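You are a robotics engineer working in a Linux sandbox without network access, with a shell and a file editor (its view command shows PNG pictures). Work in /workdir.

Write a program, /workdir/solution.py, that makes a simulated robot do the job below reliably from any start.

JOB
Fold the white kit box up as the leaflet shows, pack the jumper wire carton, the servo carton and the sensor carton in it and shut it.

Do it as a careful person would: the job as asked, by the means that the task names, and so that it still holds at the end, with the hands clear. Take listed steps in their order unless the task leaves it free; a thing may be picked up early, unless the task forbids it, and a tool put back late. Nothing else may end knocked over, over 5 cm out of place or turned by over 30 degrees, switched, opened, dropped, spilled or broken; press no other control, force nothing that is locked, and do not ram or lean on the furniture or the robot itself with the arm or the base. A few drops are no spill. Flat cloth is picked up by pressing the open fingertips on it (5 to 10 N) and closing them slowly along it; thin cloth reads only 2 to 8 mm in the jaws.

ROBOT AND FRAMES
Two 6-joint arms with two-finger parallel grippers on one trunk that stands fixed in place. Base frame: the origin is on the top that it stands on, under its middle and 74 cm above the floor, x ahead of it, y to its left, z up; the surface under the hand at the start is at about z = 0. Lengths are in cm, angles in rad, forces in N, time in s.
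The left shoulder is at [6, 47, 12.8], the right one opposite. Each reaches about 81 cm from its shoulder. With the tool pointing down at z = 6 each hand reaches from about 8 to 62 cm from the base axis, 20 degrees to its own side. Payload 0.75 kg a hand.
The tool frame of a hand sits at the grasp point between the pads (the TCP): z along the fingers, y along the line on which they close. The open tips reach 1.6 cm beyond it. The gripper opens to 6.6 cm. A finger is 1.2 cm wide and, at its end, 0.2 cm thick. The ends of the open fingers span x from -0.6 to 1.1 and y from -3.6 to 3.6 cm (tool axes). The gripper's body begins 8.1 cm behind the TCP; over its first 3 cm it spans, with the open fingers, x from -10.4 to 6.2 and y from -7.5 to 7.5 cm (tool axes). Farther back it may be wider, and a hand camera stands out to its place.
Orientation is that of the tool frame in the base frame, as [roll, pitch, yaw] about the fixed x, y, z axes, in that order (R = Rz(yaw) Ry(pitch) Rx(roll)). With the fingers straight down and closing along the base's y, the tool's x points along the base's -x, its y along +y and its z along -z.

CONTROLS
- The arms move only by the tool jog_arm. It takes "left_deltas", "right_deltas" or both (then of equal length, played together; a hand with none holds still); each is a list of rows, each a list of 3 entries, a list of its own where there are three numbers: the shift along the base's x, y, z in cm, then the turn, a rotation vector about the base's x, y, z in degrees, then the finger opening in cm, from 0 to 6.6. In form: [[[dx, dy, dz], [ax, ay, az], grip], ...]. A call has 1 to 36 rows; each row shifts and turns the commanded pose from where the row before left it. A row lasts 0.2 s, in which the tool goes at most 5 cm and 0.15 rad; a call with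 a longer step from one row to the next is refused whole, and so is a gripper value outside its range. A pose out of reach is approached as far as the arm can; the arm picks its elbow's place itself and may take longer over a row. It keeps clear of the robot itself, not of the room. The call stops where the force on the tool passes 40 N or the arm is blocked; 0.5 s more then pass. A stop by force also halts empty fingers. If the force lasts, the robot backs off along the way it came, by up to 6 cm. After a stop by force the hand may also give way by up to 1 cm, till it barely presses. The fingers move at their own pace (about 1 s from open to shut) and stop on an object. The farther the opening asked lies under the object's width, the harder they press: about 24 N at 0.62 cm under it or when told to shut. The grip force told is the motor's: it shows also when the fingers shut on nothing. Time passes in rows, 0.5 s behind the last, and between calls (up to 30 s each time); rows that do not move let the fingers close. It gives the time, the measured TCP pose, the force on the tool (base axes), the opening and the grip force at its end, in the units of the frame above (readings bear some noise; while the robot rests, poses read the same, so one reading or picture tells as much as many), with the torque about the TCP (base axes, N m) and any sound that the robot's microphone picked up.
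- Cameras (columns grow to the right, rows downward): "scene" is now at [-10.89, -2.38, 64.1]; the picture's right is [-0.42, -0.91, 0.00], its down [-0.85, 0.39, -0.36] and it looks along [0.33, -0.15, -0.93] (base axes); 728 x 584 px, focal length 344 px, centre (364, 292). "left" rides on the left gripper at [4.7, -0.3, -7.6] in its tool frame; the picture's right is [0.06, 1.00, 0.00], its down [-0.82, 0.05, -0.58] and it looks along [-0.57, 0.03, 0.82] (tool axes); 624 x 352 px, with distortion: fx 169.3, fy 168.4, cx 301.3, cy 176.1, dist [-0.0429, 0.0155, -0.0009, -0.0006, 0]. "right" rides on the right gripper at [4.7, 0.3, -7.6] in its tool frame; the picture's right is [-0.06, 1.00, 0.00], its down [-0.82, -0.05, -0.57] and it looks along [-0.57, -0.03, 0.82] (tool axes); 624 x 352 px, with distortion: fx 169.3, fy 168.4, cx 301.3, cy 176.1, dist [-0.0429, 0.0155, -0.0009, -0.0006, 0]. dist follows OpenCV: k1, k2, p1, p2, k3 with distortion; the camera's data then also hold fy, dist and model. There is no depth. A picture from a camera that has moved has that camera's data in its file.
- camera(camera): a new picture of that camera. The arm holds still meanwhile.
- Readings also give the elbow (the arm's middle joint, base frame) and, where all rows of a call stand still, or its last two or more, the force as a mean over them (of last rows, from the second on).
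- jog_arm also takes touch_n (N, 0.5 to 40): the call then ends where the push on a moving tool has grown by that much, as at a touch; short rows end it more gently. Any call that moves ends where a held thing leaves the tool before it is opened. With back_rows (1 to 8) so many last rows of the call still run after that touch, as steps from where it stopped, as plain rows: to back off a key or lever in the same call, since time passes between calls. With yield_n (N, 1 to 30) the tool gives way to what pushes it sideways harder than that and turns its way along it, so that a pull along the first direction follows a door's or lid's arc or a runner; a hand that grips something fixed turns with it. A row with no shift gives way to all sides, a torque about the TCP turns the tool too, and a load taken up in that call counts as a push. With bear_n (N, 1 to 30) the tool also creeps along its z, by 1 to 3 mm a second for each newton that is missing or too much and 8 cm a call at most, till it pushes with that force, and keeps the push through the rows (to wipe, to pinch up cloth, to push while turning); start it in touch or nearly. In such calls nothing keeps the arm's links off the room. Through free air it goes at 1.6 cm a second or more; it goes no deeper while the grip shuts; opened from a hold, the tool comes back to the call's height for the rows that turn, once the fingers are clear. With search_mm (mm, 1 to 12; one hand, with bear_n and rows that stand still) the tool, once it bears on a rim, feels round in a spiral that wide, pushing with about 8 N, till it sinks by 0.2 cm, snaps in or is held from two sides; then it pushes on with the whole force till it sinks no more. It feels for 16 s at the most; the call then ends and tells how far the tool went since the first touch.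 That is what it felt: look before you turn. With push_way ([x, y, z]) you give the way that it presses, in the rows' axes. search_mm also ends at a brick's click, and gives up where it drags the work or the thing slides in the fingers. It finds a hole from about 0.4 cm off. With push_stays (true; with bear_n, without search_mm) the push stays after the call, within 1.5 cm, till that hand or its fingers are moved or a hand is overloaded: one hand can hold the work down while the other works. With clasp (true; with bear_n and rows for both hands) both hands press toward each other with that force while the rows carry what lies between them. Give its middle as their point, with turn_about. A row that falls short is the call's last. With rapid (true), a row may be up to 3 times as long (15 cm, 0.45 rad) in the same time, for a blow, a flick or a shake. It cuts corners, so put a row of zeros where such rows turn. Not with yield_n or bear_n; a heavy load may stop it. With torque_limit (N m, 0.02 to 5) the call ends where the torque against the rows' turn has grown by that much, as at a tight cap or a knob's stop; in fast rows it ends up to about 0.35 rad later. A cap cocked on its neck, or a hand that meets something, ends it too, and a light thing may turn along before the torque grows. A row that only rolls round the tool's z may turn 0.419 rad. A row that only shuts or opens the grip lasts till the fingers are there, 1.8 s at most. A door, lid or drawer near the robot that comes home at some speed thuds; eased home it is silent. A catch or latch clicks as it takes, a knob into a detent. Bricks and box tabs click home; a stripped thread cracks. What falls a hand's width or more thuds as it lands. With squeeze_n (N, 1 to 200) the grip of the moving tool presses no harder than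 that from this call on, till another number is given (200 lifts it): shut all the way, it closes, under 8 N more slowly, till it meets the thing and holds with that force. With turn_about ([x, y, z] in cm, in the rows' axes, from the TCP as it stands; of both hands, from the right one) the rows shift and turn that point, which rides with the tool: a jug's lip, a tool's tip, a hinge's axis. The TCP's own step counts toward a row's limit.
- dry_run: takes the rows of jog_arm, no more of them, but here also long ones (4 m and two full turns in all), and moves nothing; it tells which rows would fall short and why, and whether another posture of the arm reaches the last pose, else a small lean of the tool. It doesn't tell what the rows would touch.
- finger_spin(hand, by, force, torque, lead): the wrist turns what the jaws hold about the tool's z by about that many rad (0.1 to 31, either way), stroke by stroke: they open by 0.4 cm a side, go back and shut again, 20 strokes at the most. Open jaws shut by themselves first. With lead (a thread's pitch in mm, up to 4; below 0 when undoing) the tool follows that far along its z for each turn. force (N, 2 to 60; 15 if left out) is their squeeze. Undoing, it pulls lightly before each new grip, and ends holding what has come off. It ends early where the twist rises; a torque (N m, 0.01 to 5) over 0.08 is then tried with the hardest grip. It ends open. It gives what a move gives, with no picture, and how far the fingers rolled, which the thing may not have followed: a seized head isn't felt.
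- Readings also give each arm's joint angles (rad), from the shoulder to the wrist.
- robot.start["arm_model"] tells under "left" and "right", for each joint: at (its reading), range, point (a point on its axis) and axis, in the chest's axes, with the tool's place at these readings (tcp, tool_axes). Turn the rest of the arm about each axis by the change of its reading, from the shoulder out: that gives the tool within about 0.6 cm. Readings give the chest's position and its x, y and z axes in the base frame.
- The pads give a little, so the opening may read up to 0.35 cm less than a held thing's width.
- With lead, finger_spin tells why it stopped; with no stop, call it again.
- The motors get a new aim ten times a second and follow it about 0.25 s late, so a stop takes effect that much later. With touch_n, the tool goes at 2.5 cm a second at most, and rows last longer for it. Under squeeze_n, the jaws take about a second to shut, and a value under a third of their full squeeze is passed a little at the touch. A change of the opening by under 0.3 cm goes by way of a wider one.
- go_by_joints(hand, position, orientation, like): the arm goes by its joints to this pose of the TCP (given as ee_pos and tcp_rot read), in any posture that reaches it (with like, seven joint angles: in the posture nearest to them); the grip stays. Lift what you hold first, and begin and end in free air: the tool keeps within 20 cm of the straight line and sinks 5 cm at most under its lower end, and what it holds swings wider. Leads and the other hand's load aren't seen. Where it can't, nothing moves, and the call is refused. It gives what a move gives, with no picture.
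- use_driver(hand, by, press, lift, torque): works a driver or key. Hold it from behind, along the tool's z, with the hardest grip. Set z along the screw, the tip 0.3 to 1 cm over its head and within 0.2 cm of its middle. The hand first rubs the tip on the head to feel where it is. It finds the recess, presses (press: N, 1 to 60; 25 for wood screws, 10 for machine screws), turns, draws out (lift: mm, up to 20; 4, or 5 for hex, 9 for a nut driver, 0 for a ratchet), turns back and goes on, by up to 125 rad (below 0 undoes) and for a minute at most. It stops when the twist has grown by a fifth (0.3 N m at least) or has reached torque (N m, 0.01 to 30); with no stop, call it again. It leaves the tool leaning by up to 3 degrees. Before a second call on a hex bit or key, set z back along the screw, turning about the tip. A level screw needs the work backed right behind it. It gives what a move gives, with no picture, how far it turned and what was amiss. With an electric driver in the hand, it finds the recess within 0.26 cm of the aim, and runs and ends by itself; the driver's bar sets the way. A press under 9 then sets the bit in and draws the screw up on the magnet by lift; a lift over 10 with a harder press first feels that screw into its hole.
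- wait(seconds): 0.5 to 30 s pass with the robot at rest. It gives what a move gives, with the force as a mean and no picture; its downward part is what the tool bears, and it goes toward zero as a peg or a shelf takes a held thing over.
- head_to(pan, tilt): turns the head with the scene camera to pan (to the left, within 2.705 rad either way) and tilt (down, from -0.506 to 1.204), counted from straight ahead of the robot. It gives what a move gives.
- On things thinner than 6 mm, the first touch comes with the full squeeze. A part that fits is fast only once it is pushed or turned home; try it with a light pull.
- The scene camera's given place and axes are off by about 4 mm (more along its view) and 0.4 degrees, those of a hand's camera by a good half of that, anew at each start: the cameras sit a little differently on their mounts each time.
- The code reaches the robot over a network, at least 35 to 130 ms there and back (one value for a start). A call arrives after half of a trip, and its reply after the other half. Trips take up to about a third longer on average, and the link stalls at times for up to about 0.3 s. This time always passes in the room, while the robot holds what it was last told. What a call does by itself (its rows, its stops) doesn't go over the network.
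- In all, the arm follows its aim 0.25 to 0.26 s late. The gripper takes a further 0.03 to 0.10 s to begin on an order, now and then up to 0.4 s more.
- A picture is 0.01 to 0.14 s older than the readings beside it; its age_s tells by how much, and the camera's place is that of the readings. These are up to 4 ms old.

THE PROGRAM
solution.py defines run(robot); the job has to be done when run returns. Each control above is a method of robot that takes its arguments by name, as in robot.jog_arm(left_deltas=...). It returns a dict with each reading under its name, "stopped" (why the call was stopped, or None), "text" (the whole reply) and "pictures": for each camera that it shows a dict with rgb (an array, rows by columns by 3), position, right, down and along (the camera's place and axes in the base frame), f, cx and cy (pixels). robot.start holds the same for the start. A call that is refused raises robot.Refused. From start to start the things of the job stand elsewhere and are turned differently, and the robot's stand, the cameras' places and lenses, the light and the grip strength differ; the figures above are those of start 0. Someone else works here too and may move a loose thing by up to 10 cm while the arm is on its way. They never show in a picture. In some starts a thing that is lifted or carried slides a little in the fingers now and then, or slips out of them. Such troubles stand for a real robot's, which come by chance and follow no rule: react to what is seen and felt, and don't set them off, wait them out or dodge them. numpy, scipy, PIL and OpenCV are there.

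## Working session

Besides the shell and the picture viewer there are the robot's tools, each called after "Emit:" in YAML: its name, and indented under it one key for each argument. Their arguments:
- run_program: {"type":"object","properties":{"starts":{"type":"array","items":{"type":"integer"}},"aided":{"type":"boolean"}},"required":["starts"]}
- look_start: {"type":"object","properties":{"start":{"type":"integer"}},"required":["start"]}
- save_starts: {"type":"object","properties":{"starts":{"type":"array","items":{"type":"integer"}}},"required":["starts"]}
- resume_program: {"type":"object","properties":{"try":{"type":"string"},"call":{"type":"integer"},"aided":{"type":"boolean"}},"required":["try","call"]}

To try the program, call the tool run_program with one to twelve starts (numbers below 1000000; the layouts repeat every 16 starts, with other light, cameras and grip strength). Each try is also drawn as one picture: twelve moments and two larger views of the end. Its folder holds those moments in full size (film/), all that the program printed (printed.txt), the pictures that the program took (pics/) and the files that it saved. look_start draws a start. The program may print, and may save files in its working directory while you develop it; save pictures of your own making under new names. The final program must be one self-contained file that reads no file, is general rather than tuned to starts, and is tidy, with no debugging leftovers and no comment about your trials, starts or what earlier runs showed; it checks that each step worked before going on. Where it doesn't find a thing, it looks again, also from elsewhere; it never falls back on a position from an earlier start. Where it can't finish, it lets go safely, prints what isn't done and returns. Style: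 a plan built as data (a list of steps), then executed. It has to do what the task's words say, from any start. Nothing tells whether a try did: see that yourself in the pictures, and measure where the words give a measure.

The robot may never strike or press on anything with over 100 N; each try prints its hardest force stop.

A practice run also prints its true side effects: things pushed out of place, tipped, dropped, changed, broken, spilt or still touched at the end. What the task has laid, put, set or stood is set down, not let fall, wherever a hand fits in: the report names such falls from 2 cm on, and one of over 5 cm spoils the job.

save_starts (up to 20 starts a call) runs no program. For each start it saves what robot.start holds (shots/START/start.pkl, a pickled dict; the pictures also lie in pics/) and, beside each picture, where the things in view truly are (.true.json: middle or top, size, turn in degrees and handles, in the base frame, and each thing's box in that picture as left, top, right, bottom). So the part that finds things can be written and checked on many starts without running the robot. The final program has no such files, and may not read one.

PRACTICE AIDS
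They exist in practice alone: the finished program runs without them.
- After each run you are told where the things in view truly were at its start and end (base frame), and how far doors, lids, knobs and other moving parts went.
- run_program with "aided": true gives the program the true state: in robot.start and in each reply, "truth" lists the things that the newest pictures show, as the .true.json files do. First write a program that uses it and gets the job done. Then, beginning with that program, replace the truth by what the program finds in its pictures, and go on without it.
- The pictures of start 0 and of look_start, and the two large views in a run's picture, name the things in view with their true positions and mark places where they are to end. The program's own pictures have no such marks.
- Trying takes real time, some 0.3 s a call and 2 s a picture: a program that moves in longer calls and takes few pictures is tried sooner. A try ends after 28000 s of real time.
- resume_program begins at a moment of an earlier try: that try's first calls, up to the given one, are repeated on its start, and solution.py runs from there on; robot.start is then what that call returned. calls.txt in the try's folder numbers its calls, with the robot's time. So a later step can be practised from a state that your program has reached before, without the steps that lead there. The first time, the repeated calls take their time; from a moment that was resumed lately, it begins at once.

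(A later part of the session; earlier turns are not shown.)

```bash
cd /workdir; cat src/40_rig.py; for s in 144 145; do grep -n -i -B9 -A2 "stop" runs/084_start$s/calls.txt | cut -c1-120 | tr '\n' '|'; echo; done
```

```text
# ---------------------------------------------------------------- moving the arms

TIP = vec(0.3, 0, 1.63)  # the middle between the fingertips, in the tool's axes
OPEN = 6.6
STIFFNESS = vec(165, 250, 400, 45, 120, 20) * 100  # N cm for each rad


def tip_of(pose):
    return pose.p + pose.R @ TIP


def between(a, b, share):
    """The pose so far along the way on which the fingertips go straight."""
    R = rotmat(share * rotvec(b.R @ a.R.T)) @ a.R
    return Pose(tip_of(a) + share * (tip_of(b) - tip_of(a)) - R @ TIP, R, b.grip)


def trace(start, poses, step):
    """The path through the poses as one pose for each row."""
    out = []
    for a, b in zip([start] + poses, poses):
        angle = norm(rotvec(b.R @ a.R.T))
        n = max(1, math.ceil(max(norm(tip_of(b) - tip_of(a)) / step, angle / min(0.11, 0.1 * step)) - 0.01))
        out += [between(a, b, (k + 1) / n) for k in range(n)]
    return out


class Arm:
    """One arm's command and readings. Its soft joints trail and sag; that is learned and given in advance."""

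    def __init__(self, hand, reading):
        self.hand = hand
        self.read(reading)
        self.aim = Pose(*read_pose(reading, hand), min(OPEN, max(0.0, self.gap)))
        self.way, self.push, self.known = np.zeros(6), np.zeros(3), False
        # For each joint the trail and the sag for each 40 cm of lever, then the error of the command as kept here.
        self.servo = np.r_[vec(0.2, 0.85, 0.48, 0.2, 0.27, 0.24, 0, -1, -0.3, -0.8, -0.4, 0) * DEG, np.zeros(6)]
        doubts = vec(0.05, 0.25, 0.1, 0.05, 0.05, 0.05, 0, 0.2, 0.15, 0.3, 0.3, 0) * DEG
        self.P = np.diag(np.r_[doubts, np.zeros(6)] ** 2)
        self.lost(0.6, 0.5)

    def read(self, reading):
        self.q = joints(self.hand, *read_pose(reading, self.hand))
        self.gap = float(reading[self.hand + "_finger_gap"])
        self.force = np.array(reading[self.hand + "_ft_force"], float)

    def lost(self, cm, degrees):
        """Notes that the command is known only so well."""
        self.servo[12:], self.P[12:], self.P[:, 12:] = 0, 0, 0
        self.P[12:, 12:] = np.diag(([cm] * 3 + [degrees * DEG] * 3)) ** 2

    def stopped(self):
        """After a stop the command is where the tool was; unless it leans on something, it has sagged since."""
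        links = chain(self.hand, self.q)
        sag = self.servo[6:12] * levers(links, links.p)[2] / 40
        sunk = np.sign(sag) * np.maximum(np.abs(sag) - self.servo[:6] / 2, 0) * (self.push[2] > -5)
        self.aim, self.known = Pose(*chain(self.hand, self.q - sunk)[:2], self.aim.grip), False

    def command(self, q, way, push):
        """The pose to ask for, so that joints which turn this way come to rest at q and the tips push so."""
        links = chain(self.hand, q)
        torque = push @ levers(links, tip_of(links))
        lead = self.servo[:6] * way - self.servo[6:12] * levers(links, links.p)[2] / 40 + torque / STIFFNESS
        return chain(self.hand, q + lead)

    def plan(self, path, errors, push, lead):
        """The commands for a path of true poses, a row each; an empty path lets the joints rest.
        The push and the share of the trail that is given in advance may be lists, spread over the path."""
        if not path:
            if self.push.any() or not self.way.any():
                return [self.aim]
            self.way = np.zeros(6)
            return [Pose(*self.command(self.q, self.way, self.push)[:2], self.aim.grip)]
        self.begun, at, out, pushes, leads = self.q, self.q, [], np.reshape(push, (-1, 3)), np.ravel(lead)
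        for k, pose in enumerate(path):
            q = joints(self.hand, pose.p, pose.R) - errors
            self.way = np.clip(self.way + (q - at) / (0.07 * DEG), -1, 1)
            force = pushes[k * len(pushes) // len(path)]
            force = force + (self.push - force) * max(0, 1 - (k + 1) / min(3, len(path)))
            out.append(Pose(*self.command(q, self.way * leads[k * len(leads) // len(path)], force)[:2], pose.grip))
            at = q
        self.push = force
        return out

    def row(self, pose):
        """The row toward this command, cut to what one row may do."""
        shift, spin = pose.p - self.aim.p, rotvec(pose.R @ self.aim.R.T)
        share = min(1, 4.9 / max(norm(shift), 1e-9), 0.148 / max(norm(spin), 1e-9))
        self.aim = Pose(self.aim.p + share * shift, rotmat(share * spin) @ self.aim.R, pose.grip)
        return [(share * shift).tolist(), (share * spin / DEG).tolist(), float(pose.grip)]

    def learn(self):
        """Corrects trail, sag and command by where a free move came to rest."""
        links = chain(self.hand, self.q)
        lever = levers(links, links.p)
        H = np.c_[np.diag(-self.way), np.diag(lever[2] / 40), np.linalg.inv(np.vstack([lever, links.axes.T]))]
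        miss = self.q - joints(self.hand, self.aim.p, self.aim.R) - H @ self.servo
        sure = (np.abs(self.way) > 0.99) & ((self.q - self.begun) * self.way > 0.3 * DEG)
        scatter = np.diag(np.r_[np.zeros(12), [0.11] * 3, [0.2 * DEG] * 3] ** 2)
        spread = H @ (self.P + scatter) @ H.T + np.diag((0.1 * DEG + np.where(sure, 0, self.servo[:6])) ** 2)
        surprise = miss @ np.linalg.solve(spread, miss)
        self.known &= surprise < 60
        if surprise < 25:
            gain = self.P @ H.T @ np.linalg.inv(spread)
            self.servo += gain @ miss
            self.P -= gain @ H @ self.P
            self.aim = Pose(self.aim.p + self.servo[12:15], rotmat(self.servo[15:]) @ self.aim.R, self.aim.grip)
            self.servo[12:] = 0


class Rig:
    """The robot, moved in true poses and seen through what is believed."""

    load = None  # the carton in the fingers
    clicks = 0  # how many have been heard

    def __init__(self, robot):
        self.robot = robot
        self.arms = {hand: Arm(hand, robot.start) for hand in HANDS}
        self.belief = Belief(robot.start)
        self.reply = robot.start

    @property
    def box(self):
        return self.belief.box

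    def call(self, control, **arguments):
        try:
            reply = getattr(self.robot, control)(**arguments)
        except self.robot.Refused as why:
            raise Trouble(f"{control} was refused ({why})") from None
        if "left_ee_pos" in reply:
            self.reply = reply
            self.clicks += sum(line.count("click") for line in reply["text"].splitlines() if line.startswith("heard"))
            for arm in self.arms.values():
                arm.read(reply)
        return reply

    def pose(self, hand):
        arm = self.arms[hand]
        return Pose(*chain(hand, arm.q + self.belief.errors(hand))[:2], arm.aim.grip)

    def move(self, paths, step=3.0, push=None, lead=1.0, free=True, **options):
        """Takes each hand through its poses, so many cm a row, with the tips pushing as told for that hand."""
        plans = {}
        for hand, arm in self.arms.items():
            path = trace(self.pose(hand), list(paths.get(hand, [])), step)
            if path and min(spare(joints(hand, pose.p, pose.R)) for pose in path) < -0.03:
                raise Trouble(f"the {hand} hand can't reach where it has to go")
            plans[hand] = arm.plan(path, self.belief.errors(hand), (push or {}).get(hand, np.zeros(3)), lead)
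        count, first = max(map(len, plans.values())), 0
        while first < count:
            rows, last = {hand: [] for hand in HANDS}, min(count, first + 34)
            for k in range(first, first + 36):
                wanted = {hand: plan[min(k, last - 1, len(plan) - 1)] for hand, plan in plans.items()}
                if k >= last and all(norm(wanted[h].p - self.arms[h].aim.p) < 1e-3 for h in HANDS):
                    break
                for hand, arm in self.arms.items():
                    rows[hand].append(arm.row(wanted[hand]))
            moving = {hand + "_deltas": rows[hand] for hand in HANDS if hand in paths or np.any(rows[hand][0][0])}
            cut = self.jog(**moving, **options)
            first = min(first + cut - 1, count - 1) if cut else last
        for hand in paths:
            if free and not self.arms[hand].push.any():
                self.arms[hand].learn()

    def jog(self, **arguments):
        """Plays rows. If card that springs out of the fingers cuts them short, gives the number of that row."""
        reply = self.call("jog_arm", **arguments)
        stopped = reply["stopped"]
        for hand, arm in self.arms.items():
            arm.known &= f"{hand} hand out of reach" not in reply["text"]
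        if not stopped:
            return 0
        for arm in self.arms.values():
            arm.stopped()
        if "left the tool" in stopped and not self.load:
            return int(re.search(r"\d+", stopped).group())
        for arm in self.arms.values():
            arm.way, arm.push = np.zeros(6), np.zeros(3)
        raise Trouble(f"a move was stopped ({stopped})")

    def anchor(self, hand):
        """Sets the arm's command outright, in free air, so that it is known."""
        arm = self.arms[hand]
        p, R = arm.command(arm.q, np.zeros(6), np.zeros(3))[:2]
        self.call("go_by_joints", hand=hand, position=p.tolist(),
                  orientation=Rotation.from_matrix(R).as_euler("xyz").tolist())
        arm.aim, arm.way, arm.known = Pose(p, R, arm.aim.grip), np.zeros(6), True
        arm.lost(0.04, 0.05)

    def bear(self, hand, extra):
        """Lets a hand that rests on something push by so much more."""
        arm = self.arms[hand]
        links = chain(hand, arm.q)
        q = joints(hand, arm.aim.p, arm.aim.R) + extra @ levers(links, tip_of(links)) / STIFFNESS
        arm.push = arm.push + extra
        self.jog(**{hand + "_deltas": [arm.row(Pose(*chain(hand, q)[:2], arm.aim.grip))]})

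    def view(self, camera):
        picture = self.call("camera", camera=camera)["pictures"][camera]
        return self.belief.view(camera, picture, self.arms.get(camera))
```

Emit:
run_program:
  starts: [149,150,155,157,160,161,163,167,168,170,175,185]
  aided: false

```text
start 149: the program ran to its end; ended at 1193 s after 471 calls; force stops 0; side effects: none; picture: runs/085_start149/film.png
truly, at the start (base frame, cm): white kit box middle [16.8, -18.5, 0.2], turned 156.0 degrees; jumper wire carton middle [9.8, 24.4, 0.9], turned -130.0 degrees; white kit box inside top [16.7, -18.7, 0.3], turned 156.0 degrees; servo carton middle [24.3, 13.1, 1.0], turned 72.0 degrees; sensor carton middle [0.3, 14.8, 1.0], turned 107.0 degrees; white kit box left front ear middle [32.0, -12.9, 0.2], turned to -0.0 degrees (shut 90.0, open 0.0); white kit box left side middle [27.5, -23.2, 0.2], turned to 0.0 degrees (shut 90.0, open 0.0); white kit box front wall middle [21.3, -8.2, 0.2], turned to -0.0 degrees (shut 90.0, open 0.0); white kit box wall top middle [22.4, -5.6, 0.2], turned to -0.0 degrees (shut 90.0, open 0.0); white kit box inner wall middle [23.6, -3.0, 0.2], turned to -0.0 degrees (shut 90.0, open 0.0); white kit box left back ear middle [23.1, -33.5, 0.2], turned to 0.0 degrees (shut 90.0, open 0.0); white kit box back wall middle [12.3, -28.8, 0.2], turned to -0.0 degrees (shut 90.0, open 0.0); white kit box right front ear middle [10.6, -3.5, 0.2], turned to -0.0 degrees (shut 90.0, open 0.0); white kit box right side middle [6.1, -13.9, 0.2], turned to 0.0 degrees (shut 90.0, open 0.0); white kit box left lid wing middle [17.7, -43.2, 0.2], turned to 0.0 degrees (shut 90.0, open 0.0); white kit box right back ear middle [1.6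, -24.1, 0.2], turned to 0.0 degrees (shut 90.0, open 0.0)
truly, at the end (base frame, cm): white kit box middle [20.9, 7.4, 0.2], turned -178.0 degrees; white kit box inside top [20.9, 7.3, 0.3], turned -178.0 degrees; white kit box wall top middle [20.5, 15.8, 5.2], turned to 94.9 degrees (shut 90.0, open 0.0); white kit box front wall middle [20.5, 16.1, 2.7], turned to 89.5 degrees (shut 90.0, open 0.0); white kit box inner wall middle [20.5, 15.4, 2.7], turned to 84.3 degrees (shut 90.0, open 0.0); white kit box lid flap middle [20.5, 14.9, 2.5], turned to 85.2 degrees (shut 90.0, open 0.0); white kit box lid middle [20.9, 6.7, 4.9], turned to 94.6 degrees (shut 90.0, open 0.0); white kit box left side middle [30.0, 7.8, 2.7], turned to 89.8 degrees (shut 90.0, open 0.0)
truly, parts that move: white kit box left front ear turns from 90 (shut) to 0 (open) degrees: -0 at the start, -71.9 to 150.1 on the way, 89.6 at the end; white kit box left side turns from 90 (shut) to 0 (open) degrees: 0 at the start, 0 to 158.8 on the way, 89.8 at the end; white kit box front wall turns from 90 (shut) to 0 (open) degrees: -0 at the start, -0.1 to 90.5 on the way, 89.5 at the end; white kit box wall top turns from 90 (shut) to 0 (open) degrees: -0 at the start, -0 to 98.3 on the way, 94.9 at the end; white kit box inner wall turns from 90 (shut) to 0 (open) degrees: -0 at the start, -0 to 111.2 on the way, 84.3 at the end; white kit box left back ear turns from 90 (shut) to 0 (open) degrees: 0 at the start, -71.9 to 151.7 on the way, 89.5 at the end; white kit box back wall turns from 90 (shut) to 0 (open) degrees: -0 at the start, -1.1 to 90.5 on the way, 87.7 at the end; white kit box right front ear turns from 90 (shut) to 0 (open) degrees: -0 at the start, -72.5 to 147.7 on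 the way, 89.6 at the end
The box is folded, packed and shut.

start 150: the program ran to its end; ended at 1095 s after 420 calls; force stops 0; side effects: none; picture: runs/085_start150/film.png
truly, at the start (base frame, cm): white kit box middle [25.4, 4.9, 0.2], turned -19.0 degrees; jumper wire carton middle [-0.2, -17.0, 0.9], turned -109.0 degrees; white kit box inside top [25.5, 5.1, 0.3], turned -19.0 degrees; servo carton middle [24.9, -26.6, 1.0], turned 128.0 degrees; sensor carton middle [34.3, -16.8, 1.0], turned 23.0 degrees; white kit box right side middle [36.4, 1.0, 0.2], turned to -0.0 degrees (shut 90.0, open 0.0); white kit box front wall middle [21.7, -5.7, 0.2], turned to 0.0 degrees (shut 90.0, open 0.0); white kit box right front ear middle [32.7, -9.6, 0.2], turned to -0.0 degrees (shut 90.0, open 0.0); white kit box wall top middle [20.7, -8.4, 0.2], turned to 0.0 degrees (shut 90.0, open 0.0); white kit box inner wall middle [19.8, -11.1, 0.2], turned to 0.0 degrees (shut 90.0, open 0.0); white kit box back wall middle [29.1, 15.5, 0.2], turned to -0.0 degrees (shut 90.0, open 0.0); white kit box right back ear middle [40.1, 11.6, 0.2], turned to 0.0 degrees (shut 90.0, open 0.0); white kit box left side middle [14.3, 8.8, 0.2], turned to 0.0 degrees (shut 90.0, open 0.0); white kit box left front ear middle [10.6, -1.8, 0.2], turned to 0.0 degrees (shut 90.0, open 0.0); box leaflet middle [55.9, 6.4, 13.3], turned -91.0 degrees; white kit box left back ear middle [18.1, 19.4, 0.2], turned to 0.0 degrees (shut 90.0, open 0.0)
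truly, at the end (base frame, cm): white kit box middle [23.0, -6.6, 0.2], turned 2.0 degrees; white kit box inside top [23.0, -6.4, 0.3], turned 2.0 degrees; label printer power button middle [48.1, -40.2, 8.3], slid to -0.0 (shut 0.0, open 0.2); white kit box wall top middle [23.2, -15.0, 5.2], turned to 94.9 degrees (shut 90.0, open 0.0); white kit box front wall middle [23.2, -15.3, 2.7], turned to 89.5 degrees (shut 90.0, open 0.0); white kit box inner wall middle [23.2, -14.6, 2.7], turned to 84.3 degrees (shut 90.0, open 0.0); white kit box lid flap middle [23.2, -14.1, 2.5], turned to 85.1 degrees (shut 90.0, open 0.0); label printer middle [56.9, -37.0, 6.5], turned -92.0 degrees; white kit box lid middle [22.9, -5.9, 4.9], turned to 94.6 degrees (shut 90.0, open 0.0); white kit box left side middle [13.8, -6.9, 2.7], turned to 90.1 degrees (shut 90.0, open 0.0); white kit box left lid wing middle [14.6, -6.4, 2.9], turned to 98.7 degrees (shut 90.0, open 0.0)
truly, parts that move: white kit box right side turns from 90 (shut) to 0 (open) degrees: -0 at the start, -0 to 160.5 on the way, 90.1 at the end; white kit box front wall turns from 90 (shut) to 0 (open) degrees: 0 at the start, -0.1 to 90.5 on the way, 89.5 at the end; white kit box right front ear turns from 90 (shut) to 0 (open) degrees: -0 at the start, -77.3 to 148.9 on the way, 89.6 at the end; white kit box wall top turns from 90 (shut) to 0 (open) degrees: 0 at the start, 0 to 97.6 on the way, 94.9 at the end; white kit box inner wall turns from 90 (shut) to 0 (open) degrees: 0 at the start, 0 to 110.5 on the way, 84.3 at the end; white kit box back wall turns from 90 (shut) to 0 (open) degrees: -0 at the start, -1.7 to 90.5 on the way, 87.7 at the end; white kit box right back ear turns from 90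 (shut) to 0 (open) degrees: 0 at the start, -77.2 to 151 on the way, 89.5 at the end; white kit box left side turns from 90 (shut) to 0 (open) degrees: 0 at the start, 0 to 158.7 on the way, 90.1 at the end
The box is folded, packed and shut.

start 155: the program ran to its end; ended at 1125 s after 418 calls; force stops 0; side effects: none; picture: runs/085_start155/film.png
truly, at the start (base frame, cm): white kit box middle [21.5, -9.0, 0.2], turned 169.0 degrees; jumper wire carton middle [17.0, 19.0, 0.9], turned 63.0 degrees; white kit box inside top [21.5, -9.2, 0.3], turned 169.0 degrees; servo carton middle [33.3, 22.4, 1.0], turned -151.0 degrees; sensor carton middle [0.1, 13.8, 1.0], turned 147.0 degrees; white kit box left front ear middle [35.1, -0.2, 0.2], turned to -0.0 degrees (shut 90.0, open 0.0); white kit box front wall middle [23.6, 2.0, 0.2], turned to -0.0 degrees (shut 90.0, open 0.0); white kit box left side middle [33.0, -11.2, 0.2], turned to 0.0 degrees (shut 90.0, open 0.0); white kit box wall top middle [24.2, 4.8, 0.2], turned to -0.0 degrees (shut 90.0, open 0.0); white kit box inner wall middle [24.7, 7.6, 0.2], turned to -0.0 degrees (shut 90.0, open 0.0); white kit box right front ear middle [12.2, 4.3, 0.2], turned to -0.0 degrees (shut 90.0, open 0.0); white kit box right side middle [10.0, -6.8, 0.2], turned to 0.0 degrees (shut 90.0, open 0.0); white kit box left back ear middle [30.9, -22.2, 0.2], turned to 0.0 degrees (shut 90.0, open 0.0); white kit box back wall middle [19.4, -20.0, 0.2], turned to -0.0 degrees (shut 90.0, open 0.0); white kit box right back ear middle [7.9, -17.8, 0.2], turned to 0.0 degrees (shut 90.0, open 0.0); white kit box lid middle [17.4, -30.5, 0.2], turned to 0.0 degrees (shut 90.0, open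 0.0)
truly, at the end (base frame, cm): white kit box middle [21.1, 7.6, 0.2], turned -176.0 degrees; white kit box inside top [21.1, 7.4, 0.3], turned -176.0 degrees; white kit box wall top middle [20.5, 15.9, 5.2], turned to 94.8 degrees (shut 90.0, open 0.0); white kit box front wall middle [20.5, 16.2, 2.7], turned to 89.5 degrees (shut 90.0, open 0.0); white kit box inner wall middle [20.6, 15.5, 2.7], turned to 84.3 degrees (shut 90.0, open 0.0); white kit box lid flap middle [20.6, 15.1, 2.7], turned to 85.8 degrees (shut 90.0, open 0.0); white kit box lid middle [21.1, 6.9, 5.0], turned to 94.0 degrees (shut 90.0, open 0.0); white kit box left side middle [30.2, 8.1, 2.7], turned to 90.3 degrees (shut 90.0, open 0.0)
truly, parts that move: white kit box left front ear turns from 90 (shut) to 0 (open) degrees: -0 at the start, -78 to 149.8 on the way, 89.6 at the end; white kit box front wall turns from 90 (shut) to 0 (open) degrees: -0 at the start, -0.1 to 90.5 on the way, 89.5 at the end; white kit box left side turns from 90 (shut) to 0 (open) degrees: 0 at the start, 0 to 160.7 on the way, 90.3 at the end; white kit box wall top turns from 90 (shut) to 0 (open) degrees: -0 at the start, -0 to 97.2 on the way, 94.8 at the end; white kit box inner wall turns from 90 (shut) to 0 (open) degrees: -0 at the start, -1.1 to 109.8 on the way, 84.3 at the end; white kit box right front ear turns from 90 (shut) to 0 (open) degrees: -0 at the start, -76.1 to 149.9 on the way, 89.6 at the end; white kit box right side turns from 90 (shut) to 0 (open) degrees: 0 at the start, 0 to 160.1 on the way, 90.2 at the end; white kit box left back ear turns from 90 (shut) to 0 (open) degrees: 0 at the start, -78 to 151.1 on the way, 89.5 at the end
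The box is folded, packed and shut.

start 157: the program ran to its end; ended at 1141 s after 439 calls; force stops 0; side effects: none; picture: runs/085_start157/film.png
truly, at the start (base frame, cm): white kit box middle [18.2, 14.4, 0.2], turned -1.0 degrees; jumper wire carton middle [11.3, -16.4, 0.9], turned -61.0 degrees; white kit box inside top [18.2, 14.6, 0.3], turned -1.0 degrees; servo carton middle [1.3, -18.0, 1.0], turned -139.0 degrees; sensor carton middle [31.7, -15.8, 1.0], turned 161.0 degrees; box leaflet middle [48.7, 17.8, 13.3], turned -70.0 degrees; white kit box right side middle [29.9, 14.3, 0.2], turned to 0.0 degrees (shut 90.0, open 0.0); white kit box right front ear middle [29.8, 3.0, 0.2], turned to -0.0 degrees (shut 90.0, open 0.0); white kit box right back ear middle [30.1, 25.5, 0.2], turned to 0.0 degrees (shut 90.0, open 0.0); white kit box front wall middle [18.1, 3.2, 0.2], turned to -0.0 degrees (shut 90.0, open 0.0); white kit box inner wall middle [18.0, -2.5, 0.2], turned to -0.0 degrees (shut 90.0, open 0.0); white kit box wall top middle [18.0, 0.3, 0.2], turned to -0.0 degrees (shut 90.0, open 0.0); white kit box back wall middle [18.4, 25.7, 0.2], turned to -0.0 degrees (shut 90.0, open 0.0); label printer power button middle [48.1, -40.2, 8.3], slid to -0.0 (shut 0.0, open 0.2); white kit box right lid wing middle [29.2, 36.6, 0.2], turned to 0.0 degrees (shut 90.0, open 0.0); white kit box left side middle [6.5, 14.6, 0.2], turned to 0.0 degrees (shut 90.0, open 0.0)
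truly, at the end (base frame, cm): white kit box inside top [23.3, -7.5, 0.3], turned -1.0 degrees; label printer power button middle [48.1, -40.2, 8.3], slid to -0.0 (shut 0.0, open 0.2); white kit box wall top middle [23.2, -16.0, 5.2], turned to 94.8 degrees (shut 90.0, open 0.0); white kit box front wall middle [23.2, -16.3, 2.7], turned to 89.5 degrees (shut 90.0, open 0.0); white kit box inner wall middle [23.2, -15.6, 2.7], turned to 84.3 degrees (shut 90.0, open 0.0); white kit box lid flap middle [23.2, -15.2, 2.5], turned to 85.1 degrees (shut 90.0, open 0.0); label printer middle [56.9, -37.0, 6.5], turned -92.0 degrees; box leaflet middle [48.7, 17.8, 13.3], turned -70.0 degrees; white kit box lid middle [23.3, -7.0, 4.9], turned to 94.6 degrees (shut 90.0, open 0.0); white kit box left side middle [14.2, -7.5, 2.7], turned to 90.1 degrees (shut 90.0, open 0.0); white kit box left lid wing middle [15.0, -7.1, 3.0], turned to 99.4 degrees (shut 90.0, open 0.0); white kit box right side middle [32.5, -7.8, 2.7], turned to 90.2 degrees (shut 90.0, open 0.0); white kit box right lid wing middle [31.6, -7.3, 3.0], turned to 101.6 degrees (shut 90.0, open 0.0)
truly, parts that move: white kit box right side turns from 90 (shut) to 0 (open) degrees: 0 at the start, 0 to 160.2 on the way, 90.2 at the end; white kit box right front ear turns from 90 (shut) to 0 (open) degrees: -0 at the start, -76.5 to 150.2 on the way, 89.6 at the end; white kit box right back ear turns from 90 (shut) to 0 (open) degrees: 0 at the start, -76.4 to 151.7 on the way, 89.5 at the end; white kit box front wall turns from 90 (shut) to 0 (open) degrees: -0 at the start, -4.7 to 90.5 on the way, 89.5 at the end; white kit box inner wall turns from 90 (shut) to 0 (open) degrees: -0 at the start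, -1.3 to 111 on the way, 84.3 at the end; white kit box wall top turns from 90 (shut) to 0 (open) degrees: -0 at the start, -0.3 to 97.5 on the way, 94.8 at the end; white kit box back wall turns from 90 (shut) to 0 (open) degrees: -0 at the start, -0.5 to 90.5 on the way, 87.7 at the end; label printer power button slides from 0 (shut) to 2 (open) mm: -0 at the start, -0 to -0 on the way, -0 at the end
The box is folded, packed and shut.

start 160: the program ran to its end; ended at 1157 s after 436 calls; force stops 0; side effects: none; picture: runs/085_start160/film.png
truly, at the start (base frame, cm): white kit box middle [19.4, 6.6, 0.2], turned 23.0 degrees; jumper wire carton middle [11.9, -18.2, 0.9], turned -110.0 degrees; white kit box inside top [19.3, 6.7, 0.3], turned 23.0 degrees; servo carton middle [0.5, -18.0, 1.0], turned -83.0 degrees; sensor carton middle [7.7, -30.9, 1.0], turned -67.0 degrees; box leaflet middle [44.9, 23.8, 13.3], turned -84.0 degrees; label printer power button middle [48.1, -40.2, 8.3], slid to -0.0 (shut 0.0, open 0.2); white kit box right lid wing middle [20.3, 31.3, 0.2], turned to 0.0 degrees (shut 90.0, open 0.0); tape dispenser middle [62.5, 60.0, 3.6], turned -87.0 degrees; label printer middle [56.9, -37.0, 6.5], turned -92.0 degrees; white kit box right back ear middle [25.6, 21.5, 0.2], turned to 0.0 degrees (shut 90.0, open 0.0); white kit box lid flap middle [6.5, 36.1, 0.2], turned to 0.0 degrees (shut 90.0, open 0.0); white kit box lid middle [10.6, 26.7, 0.2], turned to 0.0 degrees (shut 90.0, open 0.0); white kit box right side middle [30.1, 11.3, 0.2], turned to 0.0 degrees (shut 90.0, open 0.0); white kit box back wall middle [14.9, 16.9, 0.2], turned to -0.0 degrees (shut 90.0, open 0.0)
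truly, at the end (base frame, cm): white kit box middle [20.8, -9.1, 0.2], turned -1.0 degrees; white kit box inside top [20.8, -9.0, 0.3], turned -1.0 degrees; label printer power button middle [48.1, -40.2, 8.3], slid to -0.0 (shut 0.0, open 0.2); white kit box wall top middle [20.7, -17.5, 5.2], turned to 94.8 degrees (shut 90.0, open 0.0); box leaflet middle [44.9, 23.8, 13.3], turned -84.0 degrees; white kit box front wall middle [20.7, -17.8, 2.7], turned to 89.5 degrees (shut 90.0, open 0.0); white kit box inner wall middle [20.7, -17.1, 2.7], turned to 84.3 degrees (shut 90.0, open 0.0); white kit box lid flap middle [20.7, -16.6, 2.6], turned to 85.5 degrees (shut 90.0, open 0.0); label printer middle [56.9, -37.0, 6.5], turned -92.0 degrees; white kit box lid middle [20.8, -8.4, 5.0], turned to 94.2 degrees (shut 90.0, open 0.0); white kit box right side middle [30.0, -9.3, 2.7], turned to 90.1 degrees (shut 90.0, open 0.0); white kit box right lid wing middle [29.2, -8.8, 3.0], turned to 101.3 degrees (shut 90.0, open 0.0); white kit box left lid wing middle [12.6, -8.6, 3.0], turned to 103.1 degrees (shut 90.0, open 0.0); white kit box left side middle [11.7, -9.0, 2.7], turned to 90.0 degrees (shut 90.0, open 0.0)
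truly, parts that move: label printer power button slides from 0 (shut) to 2 (open) mm: -0 at the start, -0 to -0 on the way, -0 at the end; white kit box right lid wing turns from 90 (shut) to 0 (open) degrees: 0 at the start, 0 to 169.1 on the way, 101.3 at the end; white kit box right back ear turns from 90 (shut) to 0 (open) degrees: 0 at the start, -76.8 to 150.1 on the way, 89.5 at the end; white kit box lid flap turns from 90 (shut) to 0 (open) degrees: 0 at the start, 0 to 122.3 on the way, 85.5 at the end; white kit box lid turns from 90 (shut) to 0 (open) degrees: 0 at the start, -0.4 to 94.6 on the way, 94.2 at the end; white kit box right side turns from 90 (shut) to 0 (open) degrees: 0 at the start, 0 to 160.4 on the way, 90.1 at the end; white kit box back wall turns from 90 (shut) to 0 (open) degrees: -0 at the start, -1.4 to 90.5 on the way, 87.7 at the end; white kit box left lid wing turns from 90 (shut) to 0 (open) degrees: 0 at the start, 0 to 172 on the way, 103.1 at the end
The box is folded, packed and shut.

start 161: the program ran to its end; ended at 1181 s after 463 calls; force stops 0; side effects: none; picture: runs/085_start161/film.png
truly, at the start (base frame, cm): white kit box middle [12.0, -20.1, 0.2], turned -157.0 degrees; jumper wire carton middle [14.5, 23.1, 0.9], turned -7.0 degrees; white kit box inside top [12.1, -20.2, 0.3], turned -157.0 degrees; servo carton middle [21.1, 3.2, 1.0], turned -105.0 degrees; sensor carton middle [13.0, 10.6, 1.0], turned 10.0 degrees; white kit box left front ear middle [18.5, -5.2, 0.2], turned to -0.0 degrees (shut 90.0, open 0.0); white kit box left back ear middle [27.1, -25.9, 0.2], turned to 0.0 degrees (shut 90.0, open 0.0); white kit box left side middle [22.8, -15.5, 0.2],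 turned to 0.0 degrees (shut 90.0, open 0.0); white kit box back wall middle [16.3, -30.4, 0.2], turned to -0.0 degrees (shut 90.0, open 0.0); white kit box left lid wing middle [30.4, -36.5, 0.2], turned to 0.0 degrees (shut 90.0, open 0.0); white kit box lid middle [20.4, -40.3, 0.2], turned to 0.0 degrees (shut 90.0, open 0.0); white kit box wall top middle [6.6, -7.0, 0.2], turned to -0.0 degrees (shut 90.0, open 0.0); white kit box inner wall middle [5.5, -4.4, 0.2], turned to -0.0 degrees (shut 90.0, open 0.0); white kit box front wall middle [7.7, -9.7, 0.2], turned to -0.0 degrees (shut 90.0, open 0.0); white kit box right back ear middle [5.5, -34.9, 0.2], turned to 0.0 degrees (shut 90.0, open 0.0); white kit box right side middle [1.2, -24.6, 0.2], turned to 0.0 degrees (shut 90.0, open 0.0)
truly, at the end (base frame, cm): white kit box middle [20.0, 6.3, 0.2], turned -174.0 degrees; white kit box inside top [20.0, 6.2, 0.3], turned -174.0 degrees; white kit box wall top middle [19.1, 14.6, 5.2], turned to 94.9 degrees (shut 90.0, open 0.0); white kit box front wall middle [19.1, 15.0, 2.7], turned to 89.5 degrees (shut 90.0, open 0.0); white kit box inner wall middle [19.1, 14.3, 2.7], turned to 84.3 degrees (shut 90.0, open 0.0); white kit box lid flap middle [19.2, 13.8, 2.6], turned to 85.4 degrees (shut 90.0, open 0.0); white kit box lid middle [20.0, 5.6, 5.0], turned to 94.3 degrees (shut 90.0, open 0.0); white kit box left side middle [29.1, 7.3, 2.7], turned to 90.0 degrees (shut 90.0, open 0.0)
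truly, parts that move: white kit box left front ear turns from 90 (shut) to 0 (open) degrees: -0 at the start, -73.8 to 148.7 on the way, 89.6 at the end; white kit box left back ear turns from 90 (shut) to 0 (open) degrees: 0 at the start, -73.8 to 151.1 on the way, 89.5 at the end; white kit box left side turns from 90 (shut) to 0 (open) degrees: 0 at the start, 0 to 159.4 on the way, 90 at the end; white kit box back wall turns from 90 (shut) to 0 (open) degrees: -0 at the start, -1.8 to 90.5 on the way, 87.7 at the end; white kit box left lid wing turns from 90 (shut) to 0 (open) degrees: 0 at the start, 0 to 169.1 on the way, 101.1 at the end; white kit box lid turns from 90 (shut) to 0 (open) degrees: 0 at the start, -0.7 to 94.6 on the way, 94.3 at the end; white kit box wall top turns from 90 (shut) to 0 (open) degrees: -0 at the start, -0 to 97.5 on the way, 94.9 at the end; white kit box inner wall turns from 90 (shut) to 0 (open) degrees: -0 at the start, -0 to 109.9 on the way, 84.3 at the end
The box is folded, packed and shut.

start 163: the program ran to its end; ended at 1276 s after 504 calls; force stops 0; side effects: none; picture: runs/085_start163/film.png
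truly, at the start (base frame, cm): white kit box middle [2.7, 16.0, 0.2], turned -1.0 degrees; jumper wire carton middle [12.3, -14.5, 0.9], turned 128.0 degrees; white kit box inside top [2.8, 16.1, 0.3], turned -1.0 degrees; servo carton middle [1.5, -11.5, 1.0], turned 18.0 degrees; sensor carton middle [26.1, 2.4, 1.0], turned -97.0 degrees; label printer power button middle [43.1, -35.2, 8.3], slid to -0.0 (shut 0.0, open 0.2); label printer middle [51.9, -32.0, 6.5], turned -92.0 degrees; white kit box right lid wing middle [13.6, 38.1, 0.2], turned to 0.0 degrees (shut 90.0, open 0.0); box leaflet middle [44.7, 7.4, 13.3], turned -84.0 degrees; white kit box right back ear middle [14.6, 27.0, 0.2], turned to 0.0 degrees (shut 90.0, open 0.0); tape dispenser middle [57.5, 65.0, 3.6], turned -87.0 degrees; white kit box right side middle [14.5, 15.9, 0.2], turned to 0.0 degrees (shut 90.0, open 0.0); white kit box lid middle [3.0, 37.9, 0.2], turned to 0.0 degrees (shut 90.0, open 0.0); white kit box back wall middle [2.9, 27.2, 0.2], turned to -0.0 degrees (shut 90.0, open 0.0)
truly, at the end (base frame, cm): white kit box inside top [20.3, -10.0, 0.3], turned -1.0 degrees; label printer power button middle [43.1, -35.2, 8.3], slid to -0.0 (shut 0.0, open 0.2); white kit box wall top middle [20.1, -18.6, 5.2], turned to 94.8 degrees (shut 90.0, open 0.0); white kit box front wall middle [20.1, -18.9, 2.7], turned to 89.5 degrees (shut 90.0, open 0.0); white kit box inner wall middle [20.1, -18.2, 2.7], turned to 84.3 degrees (shut 90.0, open 0.0); white kit box lid flap middle [20.1, -17.7, 2.5], turned to 85.2 degrees (shut 90.0, open 0.0); label printer middle [51.9, -32.0, 6.5], turned -92.0 degrees; white kit box lid middle [20.3, -9.5, 4.9], turned to 94.5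 degrees (shut 90.0, open 0.0); white kit box right side middle [29.4, -10.4, 2.7], turned to 90.0 degrees (shut 90.0, open 0.0); white kit box right lid wing middle [28.6, -9.9, 3.0], turned to 101.8 degrees (shut 90.0, open 0.0); white kit box left side middle [11.1, -10.0, 2.7], turned to 90.0 degrees (shut 90.0, open 0.0); white kit box left lid wing middle [11.9, -9.6, 3.0], turned to 99.3 degrees (shut 90.0, open 0.0)
truly, parts that move: label printer power button slides from 0 (shut) to 2 (open) mm: -0 at the start, -0 to -0 on the way, -0 at the end; white kit box right lid wing turns from 90 (shut) to 0 (open) degrees: 0 at the start, 0 to 170.1 on the way, 101.8 at the end; white kit box right back ear turns from 90 (shut) to 0 (open) degrees: 0 at the start, -72.4 to 151.6 on the way, 89.5 at the end; white kit box right side turns from 90 (shut) to 0 (open) degrees: 0 at the start, 0 to 159 on the way, 90 at the end; white kit box lid turns from 90 (shut) to 0 (open) degrees: 0 at the start, -0.9 to 94.7 on the way, 94.5 at the end; white kit box back wall turns from 90 (shut) to 0 (open) degrees: -0 at the start, -0.6 to 90.5 on the way, 87.7 at the end; white kit box left lid wing turns from 90 (shut) to 0 (open) degrees: 0 at the start, 0 to 165.9 on the way, 99.3 at the end; white kit box left back ear turns from 90 (shut) to 0 (open) degrees: 0 at the start, -66.7 to 151.2 on the way, 89.5 at the end
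Trouble with the jumper wire carton: the fingers have missed the jumper wire carton.
The box is folded, packed and shut.

start 167: the program ran to its end; ended at 1128 s after 446 calls; force stops 0; side effects: none; picture: runs/085_start167/film.png
truly, at the start (base frame, cm): white kit box middle [17.9, 11.6, 0.2], turned 4.0 degrees; jumper wire carton middle [17.7, -15.2, 0.9], turned -75.0 degrees; white kit box inside top [17.9, 11.8, 0.3], turned 4.0 degrees; servo carton middle [28.2, -17.9, 1.0], turned 138.0 degrees; sensor carton middle [1.0, -11.7, 1.0], turned 171.0 degrees; white kit box right side middle [29.6, 12.4, 0.2], turned to 0.0 degrees (shut 90.0, open 0.0); box leaflet middle [52.1, 13.6, 13.3], turned -103.0 degrees; white kit box right front ear middle [30.4, 1.2, 0.2], turned to -0.0 degrees (shut 90.0, open 0.0); white kit box right back ear middle [28.9, 23.5, 0.2], turned to 0.0 degrees (shut 90.0, open 0.0); white kit box inner wall middle [19.1, -5.3, 0.2], turned to -0.0 degrees (shut 90.0, open 0.0); white kit box front wall middle [18.7, 0.4, 0.2], turned to -0.0 degrees (shut 90.0, open 0.0); white kit box back wall middle [17.2, 22.8, 0.2], turned to -0.0 degrees (shut 90.0, open 0.0); white kit box wall top middle [18.9, -2.5, 0.2], turned to -0.0 degrees (shut 90.0, open 0.0); white kit box right lid wing middle [27.1, 34.5, 0.2], turned to 0.0 degrees (shut 90.0, open 0.0); label printer power button middle [48.1, -40.2, 8.3], slid to -0.0 (shut 0.0, open 0.2); white kit box left side middle [6.2, 10.8, 0.2], turned to 0.0 degrees (shut 90.0, open 0.0)
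truly, at the end (base frame, cm): white kit box middle [21.5, -6.1, 0.2], turned -3.0 degrees; white kit box inside top [21.5, -5.9, 0.3], turned -3.0 degrees; label printer power button middle [48.1, -40.2, 8.3], slid to -0.0 (shut 0.0, open 0.2); white kit box wall top middle [21.0, -14.4, 5.2], turned to 94.9 degrees (shut 90.0, open 0.0); white kit box front wall middle [21.0, -14.8, 2.7], turned to 89.5 degrees (shut 90.0, open 0.0); white kit box inner wall middle [21.1, -14.1, 2.7], turned to 84.3 degrees (shut 90.0, open 0.0); white kit box lid flap middle [21.1, -13.6, 2.5], turned to 85.3 degrees (shut 90.0, open 0.0); label printer middle [56.9, -37.0, 6.5], turned -92.0 degrees; white kit box lid middle [21.5, -5.4, 4.9], turned to 94.4 degrees (shut 90.0, open 0.0); white kit box right side middle [30.6, -6.6, 2.7], turned to 90.2 degrees (shut 90.0, open 0.0); white kit box right lid wing middle [29.8, -6.1, 3.0], turned to 102.7 degrees (shut 90.0, open 0.0)
truly, parts that move: white kit box right side turns from 90 (shut) to 0 (open) degrees: 0 at the start, 0 to 160 on the way, 90.2 at the end; white kit box right front ear turns from 90 (shut) to 0 (open) degrees: -0 at the start, -75.6 to 149.4 on the way, 89.6 at the end; white kit box right back ear turns from 90 (shut) to 0 (open) degrees: 0 at the start, -75.6 to 152.3 on the way, 89.5 at the end; white kit box inner wall turns from 90 (shut) to 0 (open) degrees: -0 at the start, -0 to 109.8 on the way, 84.3 at the end; white kit box front wall turns from 90 (shut) to 0 (open) degrees: -0 at the start, -0.1 to 90.5 on the way, 89.5 at the end; white kit box back wall turns from 90 (shut) to 0 (open) degrees: -0 at the start, -1.5 to 90.5 on the way, 87.7 at the end; white kit box wall top turns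 from 90 (shut) to 0 (open) degrees: -0 at the start, -0 to 98.1 on the way, 94.9 at the end; white kit box right lid wing turns from 90 (shut) to 0 (open) degrees: 0 at the start, 0 to 171.6 on the way, 102.7 at the end
The box is folded, packed and shut.

start 168: the program ran to its end; ended at 1188 s after 468 calls; force stops 0; side effects: none; picture: runs/085_start168/film.png
truly, at the start (base frame, cm): white kit box middle [16.2, 4.1, 0.2], turned 2.0 degrees; jumper wire carton middle [15.5, -23.6, 0.9], turned 105.0 degrees; white kit box inside top [16.2, 4.3, 0.3], turned 2.0 degrees; servo carton middle [3.6, -19.5, 1.0], turned -101.0 degrees; sensor carton middle [27.7, -23.1, 1.0], turned 96.0 degrees; label printer power button middle [48.1, -40.2, 8.3], slid to -0.0 (shut 0.0, open 0.2); box leaflet middle [43.9, 20.5, 13.3], turned -102.0 degrees; label printer middle [56.9, -37.0, 6.5], turned -92.0 degrees; white kit box right lid wing middle [25.9, 26.8, 0.2], turned to 0.0 degrees (shut 90.0, open 0.0); tape dispenser middle [62.5, 60.0, 3.6], turned -87.0 degrees; white kit box lid flap middle [14.8, 36.2, 0.2], turned to 0.0 degrees (shut 90.0, open 0.0); white kit box lid middle [15.2, 26.0, 0.2], turned to -0.0 degrees (shut 90.0, open 0.0); white kit box right back ear middle [27.4, 15.7, 0.2], turned to 0.0 degrees (shut 90.0, open 0.0)
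truly, at the end (base frame, cm): white kit box inside top [24.5, -14.1, 0.3], turned 27.0 degrees; white kit box wall top middle [28.4, -21.7, 5.2], turned to 94.9 degrees (shut 90.0, open 0.0); label printer power button middle [48.1, -40.2, 8.3], slid to -0.0 (shut 0.0, open 0.2); white kit box front wall middle [28.5, -22.0, 2.7], turned to 89.5 degrees (shut 90.0, open 0.0); white kit box inner wall middle [28.2, -21.3, 2.7], turned to 84.3 degrees (shut 90.0, open 0.0); white kit box lid flap middle [28.0, -20.9, 2.6], turned to 85.5 degrees (shut 90.0, open 0.0); white kit box left side middle [16.4, -18.3, 2.7], turned to 90.0 degrees (shut 90.0, open 0.0); white kit box left lid wing middle [16.9, -17.6, 3.0], turned to 100.1 degrees (shut 90.0, open 0.0); box leaflet middle [43.9, 20.5, 13.3], turned -102.0 degrees; white kit box lid middle [24.3, -13.6, 5.0], turned to 94.2 degrees (shut 90.0, open 0.0); label printer middle [56.9, -37.0, 6.5], turned -92.0 degrees; white kit box right lid wing middle [31.8, -10.1, 3.0], turned to 101.3 degrees (shut 90.0, open 0.0); white kit box right side middle [32.8, -10.1, 2.7], turned to 90.1 degrees (shut 90.0, open 0.0); white kit box back wall middle [20.7, -6.4, 2.7], turned to 87.7 degrees (shut 90.0, open 0.0)
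truly, parts that move: label printer power button slides from 0 (shut) to 2 (open) mm: -0 at the start, -0 to -0 on the way, -0 at the end; white kit box right lid wing turns from 90 (shut) to 0 (open) degrees: 0 at the start, 0 to 169.2 on the way, 101.3 at the end; white kit box lid flap turns from 90 (shut) to 0 (open) degrees: 0 at the start, 0 to 124.7 on the way, 85.5 at the end; white kit box lid turns from 90 (shut) to 0 (open) degrees: -0 at the start, -0.6 to 94.2 on the way, 94.2 at the end; white kit box right back ear turns from 90 (shut) to 0 (open) degrees: 0 at the start, -71.6 to 150.8 on the way, 89.5 at the end; white kit box left lid wing turns from 90 (shut) to 0 (open) degrees: 0 at the start, 0 to 167.3 on the way, 100.1 at the end; white kit box back wall turns from 90 (shut) to 0 (open) degrees: 0 at the start, -0.6 to 90.5 on the way, 87.7 at the end; white kit box inner wall turns from 90 (shut) to 0 (open) degrees: 0 at the start, 0 to 109.9 on the way, 84.3 at the end
The box is folded, packed and shut.

start 170: the program ran to its end; ended at 1257 s after 475 calls; force stops 0; side effects: none; picture: runs/085_start170/film.png
truly, at the start (base frame, cm): white kit box middle [14.5, -20.1, 0.2], turned -155.0 degrees; jumper wire carton middle [1.6, 15.2, 0.9], turned -109.0 degrees; white kit box inside top [14.6, -20.2, 0.3], turned -155.0 degrees; servo carton middle [17.4, 7.2, 1.0], turned 154.0 degrees; sensor carton middle [30.9, 11.1, 1.0], turned 46.0 degrees; white kit box left front ear middle [20.3, -4.9, 0.2], turned to -0.0 degrees (shut 90.0, open 0.0); white kit box left side middle [25.1, -15.1, 0.2], turned to 0.0 degrees (shut 90.0, open 0.0); white kit box left lid wing middle [33.6, -35.7, 0.2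], turned to 0.0 degrees (shut 90.0, open 0.0); white kit box left back ear middle [29.8, -25.2, 0.2], turned to 0.0 degrees (shut 90.0, open 0.0); white kit box wall top middle [8.5, -7.3, 0.2], turned to -0.0 degrees (shut 90.0, open 0.0); white kit box front wall middle [9.7, -9.9, 0.2], turned to -0.0 degrees (shut 90.0, open 0.0); white kit box inner wall middle [7.3, -4.7, 0.2], turned to -0.0 degrees (shut 90.0, open 0.0); white kit box lid middle [23.8, -39.9, 0.2], turned to 0.0 degrees (shut 90.0, open 0.0); white kit box back wall middle [19.3, -30.2, 0.2], turned to -0.0 degrees (shut 90.0, open 0.0); white kit box lid flap middle [28.2, -49.2, 0.2], turned to 0.0 degrees (shut 90.0, open 0.0); white kit box right lid wing middle [14.3, -44.8, 0.2], turned to 0.0 degrees (shut 90.0, open 0.0)
truly, at the end (base frame, cm): white kit box middle [19.4, 6.5, 0.2], turned -175.0 degrees; white kit box inside top [19.4, 6.3, 0.3], turned -175.0 degrees; white kit box wall top middle [18.6, 14.8, 5.2], turned to 94.9 degrees (shut 90.0, open 0.0); white kit box front wall middle [18.6, 15.1, 2.7], turned to 89.5 degrees (shut 90.0, open 0.0); white kit box inner wall middle [18.7, 14.4, 2.7], turned to 84.3 degrees (shut 90.0, open 0.0); white kit box lid flap middle [18.7, 13.9, 2.8], turned to 86.3 degrees (shut 90.0, open 0.0); label printer power button middle [-18.0, 35.2, 8.3], slid to -0.0 (shut 0.0, open 0.2); white kit box lid middle [19.5, 5.8, 5.1], turned to 93.4 degrees (shut 90.0, open 0.0); white kit box left side middle [28.5, 7.3, 2.7], turned to 90.1 degrees (shut 90.0, open 0.0)
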